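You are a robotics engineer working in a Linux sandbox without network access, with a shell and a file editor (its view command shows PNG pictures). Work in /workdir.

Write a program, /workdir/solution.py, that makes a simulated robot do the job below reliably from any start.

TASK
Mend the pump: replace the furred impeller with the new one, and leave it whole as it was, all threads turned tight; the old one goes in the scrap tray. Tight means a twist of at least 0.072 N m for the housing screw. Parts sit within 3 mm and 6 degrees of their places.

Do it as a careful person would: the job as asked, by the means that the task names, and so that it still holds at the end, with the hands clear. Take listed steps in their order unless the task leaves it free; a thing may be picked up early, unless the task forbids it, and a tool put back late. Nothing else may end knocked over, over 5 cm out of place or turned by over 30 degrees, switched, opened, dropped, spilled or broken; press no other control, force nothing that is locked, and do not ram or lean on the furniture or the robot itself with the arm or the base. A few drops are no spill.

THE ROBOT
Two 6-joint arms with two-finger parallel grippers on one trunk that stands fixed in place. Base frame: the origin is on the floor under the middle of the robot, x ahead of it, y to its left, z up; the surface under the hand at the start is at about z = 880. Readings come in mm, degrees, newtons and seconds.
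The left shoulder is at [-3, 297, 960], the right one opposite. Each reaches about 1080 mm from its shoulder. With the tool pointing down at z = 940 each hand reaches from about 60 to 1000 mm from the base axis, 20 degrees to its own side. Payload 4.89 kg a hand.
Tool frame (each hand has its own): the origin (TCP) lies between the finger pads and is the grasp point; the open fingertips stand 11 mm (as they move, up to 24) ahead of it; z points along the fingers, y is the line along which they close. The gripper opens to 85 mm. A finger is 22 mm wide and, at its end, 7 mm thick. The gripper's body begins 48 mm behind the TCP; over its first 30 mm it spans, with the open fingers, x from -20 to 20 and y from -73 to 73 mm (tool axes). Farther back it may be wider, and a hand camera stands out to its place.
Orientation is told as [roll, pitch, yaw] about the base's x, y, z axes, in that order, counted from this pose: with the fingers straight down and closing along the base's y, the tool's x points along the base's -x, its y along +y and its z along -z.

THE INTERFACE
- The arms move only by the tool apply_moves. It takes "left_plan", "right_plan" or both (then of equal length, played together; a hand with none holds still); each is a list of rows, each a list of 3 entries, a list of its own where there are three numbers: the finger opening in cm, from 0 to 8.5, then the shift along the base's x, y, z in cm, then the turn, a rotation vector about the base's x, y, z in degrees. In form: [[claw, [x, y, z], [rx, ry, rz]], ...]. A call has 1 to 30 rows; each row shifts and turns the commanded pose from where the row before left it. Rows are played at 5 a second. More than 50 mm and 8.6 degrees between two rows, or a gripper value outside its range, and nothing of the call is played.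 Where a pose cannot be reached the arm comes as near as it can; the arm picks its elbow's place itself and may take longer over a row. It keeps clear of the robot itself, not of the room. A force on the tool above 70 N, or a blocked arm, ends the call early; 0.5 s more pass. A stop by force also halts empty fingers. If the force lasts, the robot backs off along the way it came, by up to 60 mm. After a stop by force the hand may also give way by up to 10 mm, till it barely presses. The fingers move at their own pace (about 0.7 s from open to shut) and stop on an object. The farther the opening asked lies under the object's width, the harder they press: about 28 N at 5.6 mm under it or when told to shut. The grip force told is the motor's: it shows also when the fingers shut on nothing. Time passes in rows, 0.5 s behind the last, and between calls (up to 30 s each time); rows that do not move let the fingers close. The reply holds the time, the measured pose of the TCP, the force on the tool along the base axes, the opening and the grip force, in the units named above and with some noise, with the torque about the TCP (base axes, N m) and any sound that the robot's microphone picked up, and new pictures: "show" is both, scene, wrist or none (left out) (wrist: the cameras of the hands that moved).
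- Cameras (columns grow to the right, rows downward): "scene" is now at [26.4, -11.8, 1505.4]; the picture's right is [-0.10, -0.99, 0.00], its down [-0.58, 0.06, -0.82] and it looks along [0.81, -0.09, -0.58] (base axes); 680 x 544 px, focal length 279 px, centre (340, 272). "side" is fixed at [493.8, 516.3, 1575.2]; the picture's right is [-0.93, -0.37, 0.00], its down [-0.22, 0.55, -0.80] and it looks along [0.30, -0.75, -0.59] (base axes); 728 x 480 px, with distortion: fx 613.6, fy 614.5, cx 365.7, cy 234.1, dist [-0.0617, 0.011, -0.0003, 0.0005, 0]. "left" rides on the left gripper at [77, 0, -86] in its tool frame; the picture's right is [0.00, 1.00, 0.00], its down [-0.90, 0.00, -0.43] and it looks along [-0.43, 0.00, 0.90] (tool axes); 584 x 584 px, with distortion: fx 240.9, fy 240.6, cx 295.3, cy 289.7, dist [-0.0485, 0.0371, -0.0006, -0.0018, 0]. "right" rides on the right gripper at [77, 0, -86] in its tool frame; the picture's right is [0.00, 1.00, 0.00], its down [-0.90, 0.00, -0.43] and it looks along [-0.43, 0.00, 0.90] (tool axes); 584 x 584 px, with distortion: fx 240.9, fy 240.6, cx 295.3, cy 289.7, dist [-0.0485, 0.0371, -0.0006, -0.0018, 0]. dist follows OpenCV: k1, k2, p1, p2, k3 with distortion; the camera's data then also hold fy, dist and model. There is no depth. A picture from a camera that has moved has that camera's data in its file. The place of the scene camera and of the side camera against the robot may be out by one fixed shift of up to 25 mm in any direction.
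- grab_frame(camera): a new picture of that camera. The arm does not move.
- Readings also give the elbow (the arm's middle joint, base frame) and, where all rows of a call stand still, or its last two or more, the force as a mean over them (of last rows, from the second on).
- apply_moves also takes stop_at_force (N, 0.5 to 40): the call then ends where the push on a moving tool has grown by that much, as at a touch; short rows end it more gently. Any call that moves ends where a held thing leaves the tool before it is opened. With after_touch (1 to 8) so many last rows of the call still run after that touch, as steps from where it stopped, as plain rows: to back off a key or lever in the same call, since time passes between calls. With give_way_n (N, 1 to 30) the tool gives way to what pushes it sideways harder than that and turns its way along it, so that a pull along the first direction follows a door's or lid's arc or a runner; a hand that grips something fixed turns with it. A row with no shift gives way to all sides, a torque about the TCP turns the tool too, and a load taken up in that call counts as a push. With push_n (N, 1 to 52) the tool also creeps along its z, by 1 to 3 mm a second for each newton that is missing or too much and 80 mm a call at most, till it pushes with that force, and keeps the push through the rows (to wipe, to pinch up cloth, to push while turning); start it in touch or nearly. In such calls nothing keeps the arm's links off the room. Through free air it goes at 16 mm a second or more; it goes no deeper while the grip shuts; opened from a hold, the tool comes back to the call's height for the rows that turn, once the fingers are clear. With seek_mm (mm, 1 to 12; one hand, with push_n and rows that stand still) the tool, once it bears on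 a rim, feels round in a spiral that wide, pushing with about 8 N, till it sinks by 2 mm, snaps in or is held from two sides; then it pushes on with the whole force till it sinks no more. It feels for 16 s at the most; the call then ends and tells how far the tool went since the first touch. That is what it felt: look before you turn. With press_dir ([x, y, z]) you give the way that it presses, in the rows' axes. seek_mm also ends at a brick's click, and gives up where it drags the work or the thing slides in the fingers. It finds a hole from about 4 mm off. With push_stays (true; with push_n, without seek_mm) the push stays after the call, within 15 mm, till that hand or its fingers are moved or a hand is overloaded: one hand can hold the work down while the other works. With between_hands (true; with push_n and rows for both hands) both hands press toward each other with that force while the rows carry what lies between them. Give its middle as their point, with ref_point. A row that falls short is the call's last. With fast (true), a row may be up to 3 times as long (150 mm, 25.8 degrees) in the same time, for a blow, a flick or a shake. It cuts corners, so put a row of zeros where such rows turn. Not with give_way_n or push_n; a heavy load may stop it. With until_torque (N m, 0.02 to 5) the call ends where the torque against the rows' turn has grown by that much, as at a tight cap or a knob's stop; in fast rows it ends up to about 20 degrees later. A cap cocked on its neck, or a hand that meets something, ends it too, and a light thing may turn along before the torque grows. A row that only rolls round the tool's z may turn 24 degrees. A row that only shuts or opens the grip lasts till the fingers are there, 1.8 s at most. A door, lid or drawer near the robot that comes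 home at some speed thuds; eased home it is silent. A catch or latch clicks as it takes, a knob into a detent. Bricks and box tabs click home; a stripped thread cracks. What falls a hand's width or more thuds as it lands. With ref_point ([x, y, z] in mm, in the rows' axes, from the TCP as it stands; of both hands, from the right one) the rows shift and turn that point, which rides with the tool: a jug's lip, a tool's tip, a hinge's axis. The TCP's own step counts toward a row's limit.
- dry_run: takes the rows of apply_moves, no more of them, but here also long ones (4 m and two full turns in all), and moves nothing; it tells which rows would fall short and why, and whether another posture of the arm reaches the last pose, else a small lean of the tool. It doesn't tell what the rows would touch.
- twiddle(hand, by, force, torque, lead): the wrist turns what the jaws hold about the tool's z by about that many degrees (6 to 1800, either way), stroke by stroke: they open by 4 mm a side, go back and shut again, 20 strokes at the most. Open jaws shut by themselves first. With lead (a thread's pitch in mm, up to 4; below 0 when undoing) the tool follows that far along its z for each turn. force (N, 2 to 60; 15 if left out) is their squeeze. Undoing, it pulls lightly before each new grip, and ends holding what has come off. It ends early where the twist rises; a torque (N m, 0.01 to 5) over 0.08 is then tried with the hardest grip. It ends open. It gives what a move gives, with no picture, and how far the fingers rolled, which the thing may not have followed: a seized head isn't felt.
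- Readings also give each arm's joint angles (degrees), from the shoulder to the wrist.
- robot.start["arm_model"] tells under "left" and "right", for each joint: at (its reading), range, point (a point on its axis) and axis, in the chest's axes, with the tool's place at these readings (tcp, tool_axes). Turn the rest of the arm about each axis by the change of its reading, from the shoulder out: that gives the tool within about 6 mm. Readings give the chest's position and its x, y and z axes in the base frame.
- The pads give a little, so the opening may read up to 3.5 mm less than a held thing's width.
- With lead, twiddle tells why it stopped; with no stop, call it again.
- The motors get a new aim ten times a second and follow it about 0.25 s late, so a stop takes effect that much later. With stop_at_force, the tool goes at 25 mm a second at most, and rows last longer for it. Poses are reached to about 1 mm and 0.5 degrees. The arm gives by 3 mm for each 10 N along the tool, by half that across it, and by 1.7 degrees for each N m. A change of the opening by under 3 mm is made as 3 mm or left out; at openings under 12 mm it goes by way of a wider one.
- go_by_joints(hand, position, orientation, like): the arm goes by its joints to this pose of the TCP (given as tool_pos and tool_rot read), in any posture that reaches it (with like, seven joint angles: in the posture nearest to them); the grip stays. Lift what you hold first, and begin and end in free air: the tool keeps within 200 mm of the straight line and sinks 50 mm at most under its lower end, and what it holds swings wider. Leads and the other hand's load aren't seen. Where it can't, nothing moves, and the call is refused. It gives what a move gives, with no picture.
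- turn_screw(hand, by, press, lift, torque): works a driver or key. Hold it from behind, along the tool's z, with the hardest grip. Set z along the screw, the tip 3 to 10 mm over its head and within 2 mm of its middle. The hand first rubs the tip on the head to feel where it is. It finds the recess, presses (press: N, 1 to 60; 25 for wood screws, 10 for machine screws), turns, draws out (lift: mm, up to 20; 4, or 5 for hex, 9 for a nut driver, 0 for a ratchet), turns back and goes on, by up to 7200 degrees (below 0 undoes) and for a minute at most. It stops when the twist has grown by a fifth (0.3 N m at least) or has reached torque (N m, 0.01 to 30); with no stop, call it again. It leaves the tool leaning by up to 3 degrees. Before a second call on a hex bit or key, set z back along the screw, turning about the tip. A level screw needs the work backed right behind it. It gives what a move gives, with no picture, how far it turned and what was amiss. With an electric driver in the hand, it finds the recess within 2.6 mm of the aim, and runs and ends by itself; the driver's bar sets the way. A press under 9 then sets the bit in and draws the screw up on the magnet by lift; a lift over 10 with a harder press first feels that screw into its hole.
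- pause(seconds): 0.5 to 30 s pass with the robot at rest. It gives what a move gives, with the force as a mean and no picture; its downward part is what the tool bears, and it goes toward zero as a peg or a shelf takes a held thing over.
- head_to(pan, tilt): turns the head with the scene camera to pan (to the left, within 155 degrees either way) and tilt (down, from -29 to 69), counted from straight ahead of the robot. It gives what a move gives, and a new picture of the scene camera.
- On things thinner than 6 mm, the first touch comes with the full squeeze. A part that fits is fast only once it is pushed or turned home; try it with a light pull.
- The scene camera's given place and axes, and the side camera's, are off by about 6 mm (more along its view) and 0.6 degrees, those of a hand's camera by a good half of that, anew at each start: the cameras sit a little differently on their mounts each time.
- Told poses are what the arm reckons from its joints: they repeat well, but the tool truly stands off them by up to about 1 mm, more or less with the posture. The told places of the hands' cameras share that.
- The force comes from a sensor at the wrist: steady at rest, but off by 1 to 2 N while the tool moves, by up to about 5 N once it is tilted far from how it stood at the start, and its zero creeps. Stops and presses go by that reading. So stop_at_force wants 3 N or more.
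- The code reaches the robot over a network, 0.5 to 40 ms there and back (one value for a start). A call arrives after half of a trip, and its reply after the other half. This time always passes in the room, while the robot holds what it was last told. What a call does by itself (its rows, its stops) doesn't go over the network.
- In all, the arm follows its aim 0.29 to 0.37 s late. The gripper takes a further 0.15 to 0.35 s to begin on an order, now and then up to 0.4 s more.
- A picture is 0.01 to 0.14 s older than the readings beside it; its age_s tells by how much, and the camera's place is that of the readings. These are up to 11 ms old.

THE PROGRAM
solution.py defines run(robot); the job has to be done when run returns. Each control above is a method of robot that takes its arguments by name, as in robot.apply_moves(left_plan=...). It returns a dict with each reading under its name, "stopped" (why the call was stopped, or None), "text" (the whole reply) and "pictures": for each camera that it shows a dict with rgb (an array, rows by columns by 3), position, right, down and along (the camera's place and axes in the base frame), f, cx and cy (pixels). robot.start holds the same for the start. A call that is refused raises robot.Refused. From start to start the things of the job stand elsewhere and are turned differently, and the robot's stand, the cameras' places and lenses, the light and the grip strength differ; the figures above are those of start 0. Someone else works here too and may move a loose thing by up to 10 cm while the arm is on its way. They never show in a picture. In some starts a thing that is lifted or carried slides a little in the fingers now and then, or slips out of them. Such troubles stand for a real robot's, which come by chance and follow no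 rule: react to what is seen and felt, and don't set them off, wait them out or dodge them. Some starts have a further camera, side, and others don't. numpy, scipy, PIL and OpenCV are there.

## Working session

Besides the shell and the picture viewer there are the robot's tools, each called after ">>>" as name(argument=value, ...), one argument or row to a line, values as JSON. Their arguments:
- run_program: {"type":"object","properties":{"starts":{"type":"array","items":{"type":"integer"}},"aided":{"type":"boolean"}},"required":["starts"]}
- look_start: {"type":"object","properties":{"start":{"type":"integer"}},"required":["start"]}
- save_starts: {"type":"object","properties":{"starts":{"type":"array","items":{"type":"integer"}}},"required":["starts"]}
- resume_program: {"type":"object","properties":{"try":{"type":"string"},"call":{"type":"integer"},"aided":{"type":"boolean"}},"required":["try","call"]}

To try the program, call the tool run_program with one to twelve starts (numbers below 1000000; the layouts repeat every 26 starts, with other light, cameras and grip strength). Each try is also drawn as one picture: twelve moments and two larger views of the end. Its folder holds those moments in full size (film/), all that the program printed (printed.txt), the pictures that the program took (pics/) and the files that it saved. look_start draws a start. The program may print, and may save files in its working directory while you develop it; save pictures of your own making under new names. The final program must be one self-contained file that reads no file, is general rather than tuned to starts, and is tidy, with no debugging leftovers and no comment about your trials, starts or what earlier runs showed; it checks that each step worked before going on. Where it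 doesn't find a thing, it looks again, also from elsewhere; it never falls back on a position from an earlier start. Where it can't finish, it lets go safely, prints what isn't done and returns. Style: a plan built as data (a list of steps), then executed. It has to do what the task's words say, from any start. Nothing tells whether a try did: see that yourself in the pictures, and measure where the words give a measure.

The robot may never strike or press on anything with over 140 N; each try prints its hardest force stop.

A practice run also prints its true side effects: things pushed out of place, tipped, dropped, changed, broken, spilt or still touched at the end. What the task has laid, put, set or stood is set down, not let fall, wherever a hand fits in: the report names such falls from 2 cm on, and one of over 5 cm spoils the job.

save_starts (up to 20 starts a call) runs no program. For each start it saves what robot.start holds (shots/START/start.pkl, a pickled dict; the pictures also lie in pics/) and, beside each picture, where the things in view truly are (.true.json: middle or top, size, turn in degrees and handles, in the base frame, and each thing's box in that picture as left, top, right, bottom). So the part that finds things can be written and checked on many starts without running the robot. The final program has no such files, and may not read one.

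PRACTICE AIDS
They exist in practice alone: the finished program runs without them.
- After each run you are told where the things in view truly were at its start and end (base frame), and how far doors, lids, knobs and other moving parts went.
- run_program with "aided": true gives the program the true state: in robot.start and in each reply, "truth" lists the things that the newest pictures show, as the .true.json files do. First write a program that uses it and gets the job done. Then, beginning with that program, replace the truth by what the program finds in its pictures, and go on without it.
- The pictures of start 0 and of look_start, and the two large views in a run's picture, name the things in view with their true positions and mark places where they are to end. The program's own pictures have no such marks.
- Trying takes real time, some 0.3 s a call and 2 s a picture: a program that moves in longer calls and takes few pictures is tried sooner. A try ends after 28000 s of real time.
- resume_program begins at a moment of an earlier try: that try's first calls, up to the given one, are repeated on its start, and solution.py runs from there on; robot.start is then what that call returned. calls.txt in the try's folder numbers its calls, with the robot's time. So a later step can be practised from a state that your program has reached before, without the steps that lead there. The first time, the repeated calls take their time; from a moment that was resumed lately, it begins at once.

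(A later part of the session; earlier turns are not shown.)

```bash
cd /workdir && cat src/30_shapes.py; cat dev/dbg.py; cat dev/mk.sh; cat dev/mockall.sh
```

```text
# ---------------------------------------------------------------------------
# The things of the job. Each frame lies in the middle of the thing's underside
# (the board's: on its top, under the pump), with x away from the pump's outlet.
# ---------------------------------------------------------------------------

PIXEL_OFFSET = 0.5
TABLE_TOP = 880.0
BOARD_MIDDLE, BOARD_HALF, BOARD_THICK = vec(10, 0, 0), (85.0, 280.0), 10.0
PLATE_TOP = 66.0  # the motor's face, over the board
FLANGE_HALF, FLANGE_THICK = (50.0, 56.0), 5.0
BOWL_RADIUS, BOWL_TOP = 39.0, 58.7
INLET_RADIUS, INLET_BORE, INLET_TOP = 16.0, 11.8, 84.1
SCREWS = (vec(0, 48, 0), vec(0, -48, 0))
PINS = (vec(36, 44, 11.1), vec(36, -44, 11.1))
SHAFT_TOP = 21.5
TRAY_HALF, TRAY_FLOOR, TRAY_TOP = (60.0, 47.5), 4.0, 28.0

HOUSING = [(0, BOWL_RADIUS), (BOWL_TOP, BOWL_RADIUS), (BOWL_TOP + 0.1, INLET_RADIUS), (INLET_TOP, INLET_RADIUS)]
STRAINER = [(0, 30), (33, 30), (33.1, 8), (50, 8)]
IMPELLER = [(0, 25), (12, 25), (12.1, 8), (27, 8)]
TRAY = [(0, TRAY_HALF[1]), (TRAY_TOP, TRAY_HALF[1])]
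PUMP = [(0, 75), (PLATE_TOP + 5, 75), (PLATE_TOP + BOWL_TOP, 42), (PLATE_TOP + INLET_TOP, 18)]

# The driver's frame lies in its handle's end, with z toward the tip.
BUTT = [(0, 6), (1, 10), (3, 13.3), (6, 15.4), (16.3, 16.3)]
GRIP = [(16.3, 16.3), (54, 16.1), (66, 14.6), (77.5, 12.4)]
COLLAR = [(77.5, 12.4), (84, 12.1), (93, 13.2), (98, 12.4), (101, 9.4), (102, 5)]
SHAFT = [(102.1, 2.9), (189, 2.9)]
BIT = [(189, 2.8), (200, 2.7), (202.5, 2.0), (204.5, 0.8)]
DRIVER = BUTT + GRIP + COLLAR + SHAFT + BIT
TIP = vec(0, 0, 204.5)


def board_shape(eye):
    outline = rectangle(*BOARD_HALF, 0.0, WARM, gap=6.0)
    outline[:, :3] += BOARD_MIDDLE
    outline[faces_eye(outline, eye), 2] = -BOARD_THICK
    return unhidden(outline, eye, lambda points: within(PUMP, points))


def housing_shape(eye):
    flange = rectangle(*FLANGE_HALF, FLANGE_THICK, LIGHT)
    flange = flange[(flange[:, 0] > -49) | (np.abs(flange[:, 1]) > 18)]
    flange[faces_eye(flange, eye), 2] = 0.3
    samples = np.vstack([flange, circle(BOWL_TOP * Z, BOWL_RADIUS, count=72),
                         flanks(eye, [(FLANGE_THICK + 3, BOWL_RADIUS), (BOWL_TOP - 2, BOWL_RADIUS)], gap=5.0)])
    return np.vstack([unhidden(samples, eye, lambda points: within(HOUSING, points)),
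                      circle(INLET_TOP * Z, INLET_BORE, -LIGHT)])


def driver_shape(eye):
    samples = np.vstack([flanks(eye, BUTT, RED, 1.0), flanks(eye, GRIP, -LIGHT), flanks(eye, COLLAR, RED, 1.0),
                         flanks(eye, SHAFT, ANY, 4.0), flanks(eye, BIT, -LIGHT, 1.0),
                         arc(eye, *GRIP[0], Z, RED), arc(eye, *GRIP[-1], -Z, RED), arc(eye, *BIT[0], -Z, -LIGHT)])
    return unhidden(samples, eye, lambda points: within(DRIVER, points))


def bands_shape(eye):
    """The red edges of the handle, which show against any background."""
    return np.vstack([arc(eye, *GRIP[0], Z, RED), arc(eye, *GRIP[-1], -Z, RED), arc(eye, 97.5, 12.5, Z, RED),
                      flanks(eye, COLLAR[1:3], RED, 1.0)])


def handle_shape(eye):
    samples = driver_shape(eye)
    return samples[samples[:, 2] < SHAFT[0][0]]


def plate_shape(eye):
    outline = rectangle(*FLANGE_HALF, 0.0, BLUE)
    return np.vstack([outline[~faces_eye(outline, eye)]]
                     + [circle(screw, 2.8, -LIGHT, 12) for screw in SCREWS]
                     + [circle(pin, 2.3, LIGHT, 12) for pin in PINS])


def bare_plate_shape(eye):
    return np.vstack([plate_shape(eye), circle(SHAFT_TOP * Z, 3.1, LIGHT, 36)])


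def strainer_shape(eye):
    rim = circle(31 * Z, 29.7, BLUE)
    rim[faces_eye(rim, eye), 2] = 3.0
    samples = np.vstack([rim, circle(30.5 * Z, 26.4, -BLUE), spokes(8, 12, 25, 2.35, 32.6, BLUE),
                         flanks(eye, [(6, 29.7), (30, 29.7)], BLUE), flanks(eye, [(35, 8), (49, 8)], BLUE)])
    return unhidden(samples, eye, lambda points: within([(33, 8.5), (50, 8.5)], points))


def impeller_shape(eye, mix):
    samples = np.vstack([circle(3 * Z, 25.1, mix, 60), spokes(6, 11, 23.5, 1.3, 12, LIGHT)])
    return np.vstack([unhidden(samples, eye, lambda points: within([(0, 8.5), (27, 8.5)], points)),
                      circle(27 * Z, 8.1, LIGHT, 20), circle(27 * Z, 3.0, -LIGHT, 16)])


def tray_shape(eye):
    rim = rectangle(*TRAY_HALF, TRAY_TOP, RED, gap=4.0, corner=10.0)
    rim[faces_eye(rim, eye), 2] = 10.0
    return rim


def fingers_shape(eye):
    """The outline of the wide open fingers' pads, in the tool's frame."""
    rows = []
    for s in (-1, 1):
        rows += [line((8.5, s * 44.5, 11), (8.5, s * 48, 11), X, -LIGHT, 0.4),
                 line((5.5, s * 42.75, 11), (-5, s * 42.75, 11), -s * Y, -LIGHT, 1.0),
                 line((-10.3, s * 42.5, 4), (-10.3, s * 42.5, -23), -X, -LIGHT, 2.0),
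                 line((9, s * 50.65, 9), (9, s * 50.65, 3), s * Y, -LIGHT, 1.0)]
    return np.vstack(rows)


class Thing:
    """Something to look for, which looks the same when turned by its fold."""

    gap, spread = 4.0, vec(10, 10, 1, 0.2, 0.2, 10)
    slide, least_slide = vec(2, 0.5, 2, 0.3, 3, 0.5), 2.5  # how it may move in a grip, and what can be seen of that
    outward, reaches = (0, 3, 6, 9), (5, 4, 3, 2, 1.5)  # where to look for it in a grip: mm, and pixels round that
    lying, middle = np.eye(3), vec(0, 0, 15)

    def __init__(self, name, shape, profile, fold, juts=()):
        self.name, self.shape, self.profile, self.fold = name, shape, profile, fold
        self.radius, self.height = max(radius for _, radius in profile), profile[-1][0]
        self.pose = None  # where it was last seen
        self.outline = np.vstack([circle(z * Z, radius) for z, radius in profile] + list(juts))[:, :3]

    def turns(self):
        return yaws(7.5, self.fold / 2)

    def fit(self, views, guess, spread):
        """Its pose near a guess, and the share of its edges that were found."""
        pose, share = fit_pose(views, self.shape, guess, spread)
        log('      fit', self.name, pose.p, round(pose.yaw, 1), round(pose.tilt, 1), 'share', share, 'colour', float(self.has_its_colour(views[-1], pose)))  #D
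        return pose, share * self.has_its_colour(views[-1], pose)

    def has_its_colour(self, view, pose):
        return True

    def shape_in_hand(self, view, pose):
        return view.past_grippers(self.shape, pose)

    def detect(self, view, place, span):
        """Its best fit in a picture, within the span round a place."""
        guesses = scan(view, self.shape, Pose(place, self.lying), self.turns(), span, self.gap)[:5]
        return max((self.fit([view], guess, self.spread) for guess in guesses), key=lambda found: found[1])

    def hull(self):
        """Points round it, in the base frame."""
        return self.pose(self.outline)

    def fall(self, pose):
        """Reckon where it is after it has slipped out of a hand at that pose."""
        self.pose = Pose((*(pose(self.middle) - self.lying @ self.middle)[:2], TABLE_TOP + 5), self.lying)


class Part(Thing):
    """A part of the pump, which is gripped from above by its stem."""

    def __init__(self, name, shape, profile, fold, depth, **more):
        super().__init__(name, shape, profile, fold, **more)
        self.depth = depth  # how far it must rise to come free
        self.tips, self.width = profile[-2][0] + 2.5, 2 * profile[-1][1]  # of the fingers on its stem
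        self.claw = self.width + 20


class SmallPart(Part):
    """A light round part, which may lie tilted over an edge."""

    gap, spread = 2.5, vec(10, 10, 1, 10, 10, 10)

    def turns(self):
        tilts = [np.eye(3)] + [turn(matrix @ X * 19) for matrix in yaws(45, 180)]
        return [tilt @ matrix for tilt in tilts for matrix in yaws(15, self.fold / 2)]


class Impeller(SmallPart):
    """The furred impeller is brownish, the new one grey."""

    def __init__(self, name, mix, blueness):
        super().__init__(name, lambda eye: impeller_shape(eye, mix), IMPELLER, 60, 27)
        self.blueness = blueness

    def has_its_colour(self, view, pose):
        red, _, blue = view.colours_of(pose(circle(self.height * Z, 5.5, count=12)[:, :3])).mean(axis=0)
        return self.blueness[0] <= blue / (red + blue) <= self.blueness[1]


class Tray(Thing):
    def __init__(self):
        super().__init__("scrap tray", tray_shape, TRAY, 180, juts=[rectangle(*TRAY_HALF, TRAY_TOP)])

    def has_its_colour(self, view, pose):
        red, green, _ = view.colours_of(pose(rectangle(*np.subtract(TRAY_HALF, 8), TRAY_TOP)[:, :3])).T
        return np.mean(green < 0.6 * red) > 0.6


class Driver(Thing):
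    """The screwdriver. After a fall it may lean on something, or stand in a screw."""

    spread, lying, middle = vec(10, 5, 10, 0.3, 10, 0), turn(X * 93.2), vec(0, 0, 80)
    slide, least_slide = vec(2, 1, 0, 0.5, 2, 0), 0.8
    outward, reaches = (0,), (8, 6, 4, 3, 2, 1.5)
    # By how much the tip points down, and how high the handle's end is over the table.
    attitudes = ((3, 22), (78, 283), (-17, 17), (86, 287), (68, 272), (25, 100), (0, 95), (-38, 17), (48, 170))

    def shape_in_hand(self, view, pose):
        return bands_shape

    def detect(self, view, place, span):
        best, spread = (None, 0.0), self.spread
        for pitch, height in self.attitudes:
            start = Pose((*place[:2], TABLE_TOP + height), turn(X * (90 + pitch)))
            step = 9 / max(0.2, math.cos(math.radians(pitch)))
            for guess in scan(view, handle_shape, start, yaws(step, 180), span, 5.5)[:3]:
                guess = fit_pose([view], handle_shape, guess, spread, (8, 6, 4, 3))[0]
                best = max(best, self.fit([view], guess, spread), key=lambda found: found[1])
            if best[1] > 0.58:
                break
            spread = vec(10, 10, 10, 10, 10, 0)
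        return best

    def fall(self, pose):
        super().fall(pose)
        if pose.tilt > 160:
            self.pose = pose
import builtins, pickle
np.set_printoptions(suppress=True, linewidth=200)
_log = open('log.txt', 'w')
def log(*a):
    builtins.print(*[np.round(x, 2) if isinstance(x, (np.ndarray, float)) else x for x in a], file=_log, flush=True)
def st(h, tag=''):
    l = h.readings; n = h.name
    log(tag, 't', l['t'], n, l[n + '_tool_pos'], l[n + '_tool_rot'], 'F', l[n + '_wrist_force'], 'T', l[n + '_wrist_torque'], 'op', l[n + '_opening'], l[n + '_grip_force'], 'J', l[n + '_joint angles'][3], l[n + '_joint angles'][6], l.get('stopped') or '')
_n = [0]
def save(h, tag=None):
    _n[0] += 1
    d = dict(h.readings['pictures'][h.name]); d['reading'] = {k: v for k, v in h.readings.items() if k not in ('pictures', 'arm_model', 'text')}
    d['hand'] = h.name; d['mount'] = h.mount.copy()
    log('  pic', _n[0], h.name)
    pickle.dump(d, open(f'{tag or "v%03d" % _n[0]}.pkl', 'wb'))
def tr(o, *names):
    for t in o.get('truth') or []:
        if any(n in t['name'] for n in names): log('    T', t['name'], t.get('centre'), t.get('yaw'), t.get('tilt'), t.get('foot_top_z'))
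def truth(o, name): return [x for x in o['truth'] if x['name'] == name]
def extra(o):
    keys = ('left_', 'right_', 'chest', 'head', 't:')
    log('    X', ' | '.join(l for l in o['text'].split('\n') if not l.startswith(keys)))
def dump(job, tag='state'):
    things = {id(v): k for k, v in job.__dict__.items() if isinstance(v, Thing)}
    def enc(v):
        if isinstance(v, Hand): return ('attr', v.name)
        if isinstance(v, Thing): return ('attr', things[id(v)])
        if isinstance(v, Pose): return ('pose', v.p.tolist(), v.R.tolist())
        if isinstance(v, np.ndarray): return ('arr', v.tolist())
        if isinstance(v, dict): return ('dict', {k: enc(x) for k, x in v.items()})
        if isinstance(v, list): return ('list', [enc(x) for x in v])
        if isinstance(v, np.floating): return ('raw', float(v))
        return ('raw', v)
    d = {k: enc(v) for k, v in job.__dict__.items() if k not in ('robot', 'readings', 'left', 'right', 'overview') and not isinstance(v, Thing)}
    d['_things'] = {k: enc(getattr(job, k).pose) for k in things.values()}
    d['_hands'] = {h.name: {k: enc(v) for k, v in h.__dict__.items() if k not in ('robot', 'readings', 'arm', 'name')} for h in (job.left, job.right)}
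    d['_start'] = {k: job.readings[k] for k in ('arm_model', 'chest position', 'chest axes')}
    d['_t'] = job.readings['t']
    open(tag + '.txt', 'w').write(repr(d))
def restore(robot, d):
    class R: pass
    r = R(); r.start = dict(d['_start']); r.start.update({k: v for k, v in robot.pause(seconds=0.5).items() if k not in d['_start']})
    job = Job(r); job.robot = job.left.robot = job.right.robot = robot
    def dec(v):
        if v[0] == 'attr': return getattr(job, v[1])
        if v[0] == 'pose': return Pose(v[1], np.array(v[2]))
        if v[0] == 'arr': return np.array(v[1])
        if v[0] == 'dict': return {k: dec(x) for k, x in v[1].items()}
        if v[0] == 'list': return [dec(x) for x in v[1]]
        return v[1]
    for k, v in d.items():
        if k[0] != '_': setattr(job, k, dec(v))
    for k, v in d['_things'].items(): getattr(job, k).pose = dec(v)
    for n, attrs in d['_hands'].items():
        for k, v in attrs.items(): setattr(getattr(job, n), k, dec(v))
    return job
#!/bin/bash
# builds an experiment: library + debug helpers + stdin
cd /workdir; cat src/[1-8]*.py dev/dbg.py - > solution.py; python3 -c "import ast;ast.parse(open('solution.py').read())"; date
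#!/bin/bash
cd /workdir; (python3 dev/mock.py "range(0,13)" "${1:-()}" > /tmp/m1.txt 2>&1 & python3 dev/mock.py "range(13,26)" "${1:-()}" > /tmp/m2.txt 2>&1; wait); cat /tmp/m1.txt /tmp/m2.txt | awk '{k=$1; if(k==p && (k=="ELBOW"||k=="WRIST")) c++; else {if(c) print "      (+"c")"; c=0; print}; p=k}' | grep -v ^Done | cut -c1-${2:-100}
```

```bash
cd /workdir && cat dev/mock.py; cat dev/e_seat.py; cat dev/e_ab.txt; cat dev/brief.py
```

```text
"""Kinematic stand-in for the robot: checks logic and reach only."""
import sys, os, json, glob, pickle, builtins
os.makedirs('/tmp/mock', exist_ok=True); os.chdir('/tmp/mock')
for _f in sorted(glob.glob('/workdir/src/*.py')) + ['/workdir/dev/dbg.py']: exec(compile(open(_f).read(), _f, 'exec'))
def save(*a): pass
cv2.imwrite = lambda *a: None
def solid(profile): return np.vstack([circle(z * Z, np.interp(z, *np.array(profile).T), count=36)[:, :3] for z in np.r_[np.arange(0, profile[-1][0], 5), np.array(profile)[:, 0]]])
HULL = dict(housing=np.vstack([solid(HOUSING), rectangle(50, 56, 5)[:, :3]] + [circle((x, 0, 35), 14, axes=(Y, Z), count=16)[:, :3] for x in (-68, -55, -42)]), strainer=solid(STRAINER), old=solid(IMPELLER), new=solid(IMPELLER),
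            tray=rectangle(*TRAY_HALF, TRAY_TOP)[:, :3], driver=solid(DRIVER), motor=np.vstack([rectangle(50, 56, z)[:, :3] for z in (0, -15, -30)]),
            card=np.vstack([line((158 + z * .35, -140, z), (158 + z * .35, 300, z), X, gap=15)[:, :3] for z in range(0, 260, 15)]))
class Refused(Exception): pass
class Mock:
    Refused = Refused
    def __init__(self, s, events=()):
        d = pickle.load(open(f'/workdir/shots/{s}/start.pkl', 'rb')); self.start = d; self.t = 0; self.calls = 0; self.pics = 0
        T = {}
        for f in glob.glob(f'/workdir/shots/{s}/pics/*.true.json'):
            for t in json.load(open(f))['things']: T[t['name']] = t
        h = T['pump housing']['centre']; self.board = upright((h[0] + 9, h[1], 890))
        self.pump = self.board.shifted(Z * 66)
        c = T.get('cross screwdriver', dict(centre=self.board((60, -175, 15)), yaw=-90)); yaw = c['yaw']
        drv = Pose((0, 0, 0), turn(Z * (yaw + 90)) @ turn(X * 93.2)); drv.p = vec(*c['centre'][:2], 907) - drv.R[:, 2] * vec(102, 102, 0)
        n = T.get('new impeller', dict(centre=self.board((-30, -140, 13)), tilt=0, foot_top_z=[890]))
        new = Pose((*n['centre'][:2], n['foot_top_z'][0]))
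        if n['tilt'] > 5: R = turn(Y * -n['tilt']); new = Pose(vec(*n['centre']) - R @ Z * 13.5, R)
        tr_ = T.get('drainpump scrap') or T.get('scrap tray')
        tray = upright((*(tr_.get('top') or tr_['centre'])[:2], 890), tr_['yaw']) if tr_ else self.board @ upright((10, 180, 0), 90)
        self.th = dict(housing=self.pump, strainer=self.pump, old=self.pump, new=new, tray=tray, driver=drv)
        self.screw = [6.8, 6.8]; self.over = [0, 0]
        chest = Pose(d['chest position'], np.array(d['chest axes'], float).T)
        self.arm = {n: Arm(d['arm_model'][n], chest) for n in ('left', 'right')}
        self.cmd = {n: gripper(d, n)[0] for n in self.arm}; self.op = {n: 85. for n in self.arm}
        self.q = {n: self.arm[n].at for n in self.arm}; self.hold = {n: None for n in self.arm}
        self.events = list(events); self.F = 0; self.Tq = 0; self.push = 0
    def reply(self, stopped=None, show=()):
        self.calls += 1
        r = dict(t=round(self.t, 1), stopped=stopped, text='', pictures={})
        for n, c in self.cmd.items():
            c = c.shifted(Z * self.push) if self.hold[n] else c
            r[n + '_tool_pos'] = list(np.round(c.p, 1)); r[n + '_tool_rot'] = list(Rotation.from_matrix(c.R @ DOWN.T).as_euler('xyz', degrees=True))
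            r[n + '_opening'] = self.op[n]; r[n + '_wrist_force'] = [0, 0, self.push * 3]; r[n + '_wrist_torque'] = list(-c.R[:, 2] * self.Tq); r[n + '_grip_force'] = 0
            r[n + '_joint angles'] = list(np.round(self.q[n], 1))
            if n in show:
                self.pics += 1
                cam = c @ CAMERA
                r['pictures'][n] = dict(rgb=np.full((584, 584, 3), 120, np.uint8), position=cam.p, right=cam.R[:, 0], down=cam.R[:, 1], along=cam.R[:, 2], f=240, cx=292, cy=292)
        return r
    def head_to(self, pan, tilt):
        r = self.reply(); r['pictures']['scene'] = self.start['pictures']['scene']; return r
    def grab_frame(self, camera): return self.reply()
    def pause(self, seconds): self.t += seconds; return self.reply()
    def support(self, name, p):
        if name == 'driver': return 907
        if norm((p - self.pump.p)[:2]) < 30: return 956
        if norm((p - self.th['tray'].p)[:2]) < 30: return 894
        return 890 if p[0] > self.board.p[0] - 75 else 880
    def clearance(self, n, tool):
        held = [h[0] for h in self.hold.values() if h]
        def warn(what):
            if (what, n) != self.last or self.t > self.last_t + 3: builtins.print('   CLOSE', n, what, round(self.t), np.round(tool.p - self.pump.p))
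            self.last, self.last_t = (what, n), self.t
        pts = {k: self.th[k](HULL[k]) for k in self.th if k not in held}
        pts['motor'] = self.pump(HULL['motor']); pts['card'] = self.board(HULL['card'])
        for k, p in pts.items():
            local = tool.inverse()(p); local = local[(np.abs(local[:, :2]).max(axis=1) > 20) | (local[:, 2] < -30)] if k != 'motor' else local
            if k in ('old', 'strainer', 'new') and norm(self.th[k].p - self.th['housing'].p) < 20: continue
            if k == 'driver' and abs(tool.inverse()(self.th[k](Z * 60))[1]) < 4: continue
            if not fits_in(Pose(), self.op[n], self.op[n], local, 2.0): warn(k)
        if self.hold[n] and self.hold[n][0] == 'driver':
            d = tool @ self.hold[n][1]
            for k, p in pts.items():
                q = d.inverse()(p); r = np.interp(q[:, 2], *np.array(DRIVER).T, -99, -99)
                if (np.hypot(q[:, 0], q[:, 1]) < r + 4.5).any() and not (k in ('housing', 'motor') and min(norm((self.pump.inverse()(d(TIP)) - s)[:2]) for s in SCREWS) < 4): warn('driver-' + k)
        o = 'left' if n == 'right' else 'right'
        mine = tool(np.vstack([rectangle(37, 57, z, gap=12)[:, :3] for z in range(-50, -250, -20)] + [CAMERA.p + 26 * v for v in np.vstack([np.eye(3), -np.eye(3)])]))
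        if not fits_in(self.cmd[o], self.op[o], self.op[o], mine, 3.0): warn('other hand')
    last, last_t = None, 0
    def apply_moves(self, left_plan=None, right_plan=None, show=None, stop_at_force=None, until_torque=None, ref_point=None, push_n=None, seek_mm=None, press_dir=None):
        n, plan = ('left', left_plan) if left_plan else ('right', right_plan); assert 1 <= len(plan) <= 30
        json.dumps([plan, ref_point]); stopped = None
        ref = self.cmd[n].R.T @ np.array(ref_point) if ref_point else np.zeros(3)
        c = self.cmd[n]
        for claw, sh, by in plan:
            sh = np.array(sh) * 10; new = c.turned(turn(by), c(ref)).shifted(sh); roll = np.array(by) @ c.R[:, 2]
            pure = norm(np.array(by) - roll * c.R[:, 2]) < 0.1 and norm(sh) < .01
            if norm(new.p - c.p) > 50 or norm(by) > (24 if pure else 8.6): raise AssertionError(('row too long', sh, by))
            c = new
        for claw, sh, by in plan:
            sh = np.array(sh) * 10; c = self.cmd[n]; new = c.turned(turn(by), c(ref)).shifted(sh)
            self.t += max(0.2, norm(sh) / 25 if stop_at_force else 0)
            q = self.arm[n].solve(new)
            if q is None: builtins.print('   UNREACHABLE', n, np.round(new.p), round(self.t)); stopped = 'fell short'; break
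            if abs(q[6]) > 172 or abs(q[6] - self.q[n][6]) > 60: builtins.print('   WRIST', n, q[6], self.q[n][6], round(self.t))
            if q[3] < 9: builtins.print('   ELBOW', n, q[3], round(self.t))
            self.q[n] = q; self.cmd[n] = new; self.push = 0
            if not self.hold[n] and stop_at_force:
                b = new.inverse()(self.th['driver'].p)
                if norm(b[:2]) < 5 and b[2] < -49.3: self.cmd[n] = new = backed(new, -49.3 - b[2]); stopped = 'palm'
            for t in (0.5, 1.0): self.clearance(n, Pose(c.p + t * (new.p - c.p), turn(np.array(by) * t) @ c.R))
            if self.hold[n]:
                name, rel = self.hold[n]; pose = new @ rel
                if name == 'driver' and abs(pose.R[2, 2]) > .9:
                    for k, s in enumerate(SCREWS):
                        tip = self.pump.inverse()(pose(TIP)) - s
                        if norm(tip[:2]) < 2 and tip[2] < self.screw[k] + 1:
                            self.push = max(0, self.screw[k] - tip[2]); roll = np.array(by) @ new.R[:, 2]
                            v = self.screw[k] - roll / 280 * .6
                            if v < 6.8: self.over[k] += roll
                            self.Tq = self.over[k] * .0065; self.screw[k] = min(12.0, max(6.8, v))
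                            if stop_at_force or until_torque and self.Tq > until_torque: stopped = 'touch'
                    if not self.push: self.Tq = 0
                elif pose.p[2] < self.support(name, pose.p) - .01 and sh[2] < 0:
                    self.cmd[n] = new = new.shifted(Z * (self.support(name, pose.p) - pose.p[2])); stopped = 'touch'
                if name == 'housing' and sh[2] > 0 and min(self.screw) < 11.8 and pose.p[2] < 965: stopped = 'stuck'; self.cmd[n] = new = c
                self.th[name] = new @ rel
                if claw > 1: self.hold[n] = None
                if self.events and self.events[0][0] == name and self.th[name].p[2] > self.events[0][1]:
                    self.events.pop(0); self.hold[n] = None; p = self.th[name]; builtins.print('   (slips)', name)
                    self.th[name] = upright((*p.p[:2], self.support(name, p.p)), p.yaw) if name != 'driver' else Pose((650, p.p[1] + 50, 897), turn(Z * 20) @ turn(X * 93.2))
            elif claw == 0:
                for name, w, z in (('housing', 32, (60, 90)), ('strainer', 16, (35, 52)), ('old', 16, (14, 29)), ('new', 16, (14, 29)), ('driver', 30, (10, 100))):
                    pts = self.th[name].inverse()(new(np.outer(np.arange(0, 22, 2), Z)))
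                    if ((np.hypot(*pts.T[:2]) < 5) & (pts[:, 2] > z[0]) & (pts[:, 2] < z[1])).any():
                        self.hold[n] = (name, new.inverse() @ self.th[name]); self.op[n] = w; break
            if not self.hold[n]: self.op[n] = claw * 10
            if stopped: break
        self.t += .5
        return self.reply(stopped, (n,) if show else ())
KEY = {'housing': 'housing', 'strainer': 'strainer', 'furred impeller': 'old', 'new impeller': 'new', 'scrap tray': 'tray', 'screwdriver': 'driver'}
def fit_pose(views, shape, guess, spread=LEVEL, reaches=()):
    for v in views: v.past_grippers(shape, guess)((v.pose.inverse() @ guess).inverse().p)
    true = {board_shape: M.board, housing_shape: M.th['housing'], driver_shape: M.th['driver'], plate_shape: M.pump, bare_plate_shape: M.pump}[shape]
    return true, .8
def scan(view, shape, *a): return [M.board]
def fit(terms, spread, reaches=()):
    for v, shape, seen in terms: shape(seen(np.zeros(len(spread))).inverse().p)
    return np.zeros(len(spread)), [.8] * len(terms)
def tfit(self, views, guess, spread):
    p = M.th[KEY[self.name]]
    return (p, .8) if norm(p.p - guess.p) < 8 and views[-1].inside(views[-1].pixels(p.p)) else (guess, .1)
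def tdetect(self, view, place, span):
    p = M.th[KEY[self.name]]
    return (p, .8) if np.abs(p.p - place)[:2].max() < span and view.inside(view.pixels(p.p)) else (Pose(place), .1)
Thing.fit, Thing.detect, Driver.detect = tfit, tdetect, tdetect
if __name__ == '__main__':
    events = eval(sys.argv[2]) if len(sys.argv) > 2 else ()
    for s in eval(sys.argv[1]):
        M = Mock(s, events); builtins.print('start', s); run(M)
        builtins.print('   t', round(M.t), 'calls', M.calls, 'pics', M.pics, M.screw, {k: np.round(v.p).tolist() for k, v in M.th.items()})
import sys
state=open('/workdir/runs/021_start16/step11.txt').read()
print('STATE = '+state)
print('''
def screws(o):
    return [(t['centre'], t['tilt']) for t in o.get('truth') or [] if t['name'] == 'housing screw']
def peek(robot, job, tag, keep=False):
    o = robot.grab_frame(camera='right'); job.readings.update(o)
    if keep: save(job.right)
    h = job.left; s = screws(o)
    log(tag, 'z', h.pose.p[2] - 1040.6, 'F', h.force, s)
    return s
def bad(s):
    return any(min(norm(vec(*c[:2]) - vec(795, y)) for y in (-18, 78)) > 3 for c, _ in s)
def run(robot):
    job = restore(robot, STATE); h = job.left; h.aim = h.pose; h.claw = 0.0
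    r = job.right; r.aim = r.pose
    st(h, 'start')
    goal = sighting(job.pump(vec(0, -48, 8)), 150, pointing(unit(vec(0, 1, -0.62)), 90))
    r.move(goal.shifted(vec(0, -120, 80)), goal.shifted(vec(0, -70, 0)), pace=25, rest=2)
    seat = Pose((*h.pose.p[:2], 1040.6), h.pose.R)
    rng = np.random.default_rng(1)
    def over(dx, dy, dyaw, z):
        h.settle(seat.turned(turn(Z * dyaw), vec(795.5, 30, 0)).shifted(vec(dx, dy, z)), pace=8)
'''+sys.stdin.read())
    over(0, 0, 0, 20)
    h.feel(-Z * 26, 4, 1.0)
    r.move(goal, pace=15, rest=2)
    peek(robot, job, 'first', True)
    if h.pose.p[2] > 1049: return
    mid = seat.shifted(vec(0.3, 0.1, 0))
    for k in range(TRIALS):
        d = turn(Z * (90 + 135 * k)) @ X * 1.7
        a, b = MODE[k // 8 % len(MODE)]
        h.move(mid.shifted(a * d + Z * 2.5), pace=3, rest=1)
        h.move(mid.shifted(a * d + Z * 8.8), pace=3, rest=1)
        if a != b: h.move(mid.shifted(b * d + Z * 8.8), pace=3, rest=2)
        f, p = h.force, h.pose.p - mid.p
        peek(robot, job, 'pre', True)
        h.move(mid.shifted(b * d + Z * 2.5), pace=1.6, rest=1)
        s = screws(robot.grab_frame(camera='right'))
        ok = len(s) == 2 and all(c[2] == 962 and t < 2 for c, t in s)
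        log('TRIAL', k, (a, b), d.round(1)[:2], p.round(1), f, h.force, '' if ok else s)
        if bad(s) or any(t > 6 for _, t in s): break
import sys,re
# usage: brief.py RUN [t0 t1]
run=sys.argv[1]; t0,t1=(map(float,sys.argv[2:4]) if len(sys.argv)>2 else (0,1e9))
t=0; row=''; pic=''
def nums(s): return [[float(x) for x in a.split()] for a in re.findall(r'\[([^]]*)\]',s)]
for l in open(f'/workdir/runs/{run}/log.txt'):
    l=re.sub(r'\s+',' ',l.strip()).replace('[ ','[').replace(' ]',']')
    m=re.search(r'(?:^stroke| t|STOP \w+) (\d+\.\d+)',l)
    if m: t=float(m.group(1))
    if l.startswith('pic'): pic=l.split()[1]; continue
    if not t0<=t<=t1: continue
    if l.startswith('stroke'):
        a,f=nums(l); row=f'{t:.0f} ({a[0]:.1f} {a[1]:.1f}) h{a[2]:.1f} F{f[2]:.0f} q{l.split()[-2]}'
    elif l.startswith('in hand screwdriver'):
        w=l.split(); row+=f' |p{pic} j{float(w[4]):.1f} pad{float(w[-2]):.1f} s{w[-1]}'
    elif l.startswith('pump'): a=nums(l)[-1]; print('  ',row,f'tip {a[0]:.1f} {a[1]:.1f}'); row=''
    elif l.startswith(('held','SEAT','in hand','plate','taken','reckoned','T housing screw')): print(row,f'p{pic}',l[:110]); row=''
    elif l.startswith('twist'): print(row,'twist',l.split()[1],end=';'); row=''
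    elif l.startswith('straightened'): print('straightened',t,nums(l)[2])
    elif l.startswith(('TROUBLE','contact','STEP','heights','roll','left','grip for')): print(row,l[:130]); row=''
    elif l.startswith('STOP') and ('force on the tool' not in l or 'N' in l[-1]) and 'torque' not in l: print(l[:130])
    elif l.startswith('grip t'): print('grip',*l.split()[2:4],l[l.index('op '):][:12])
```

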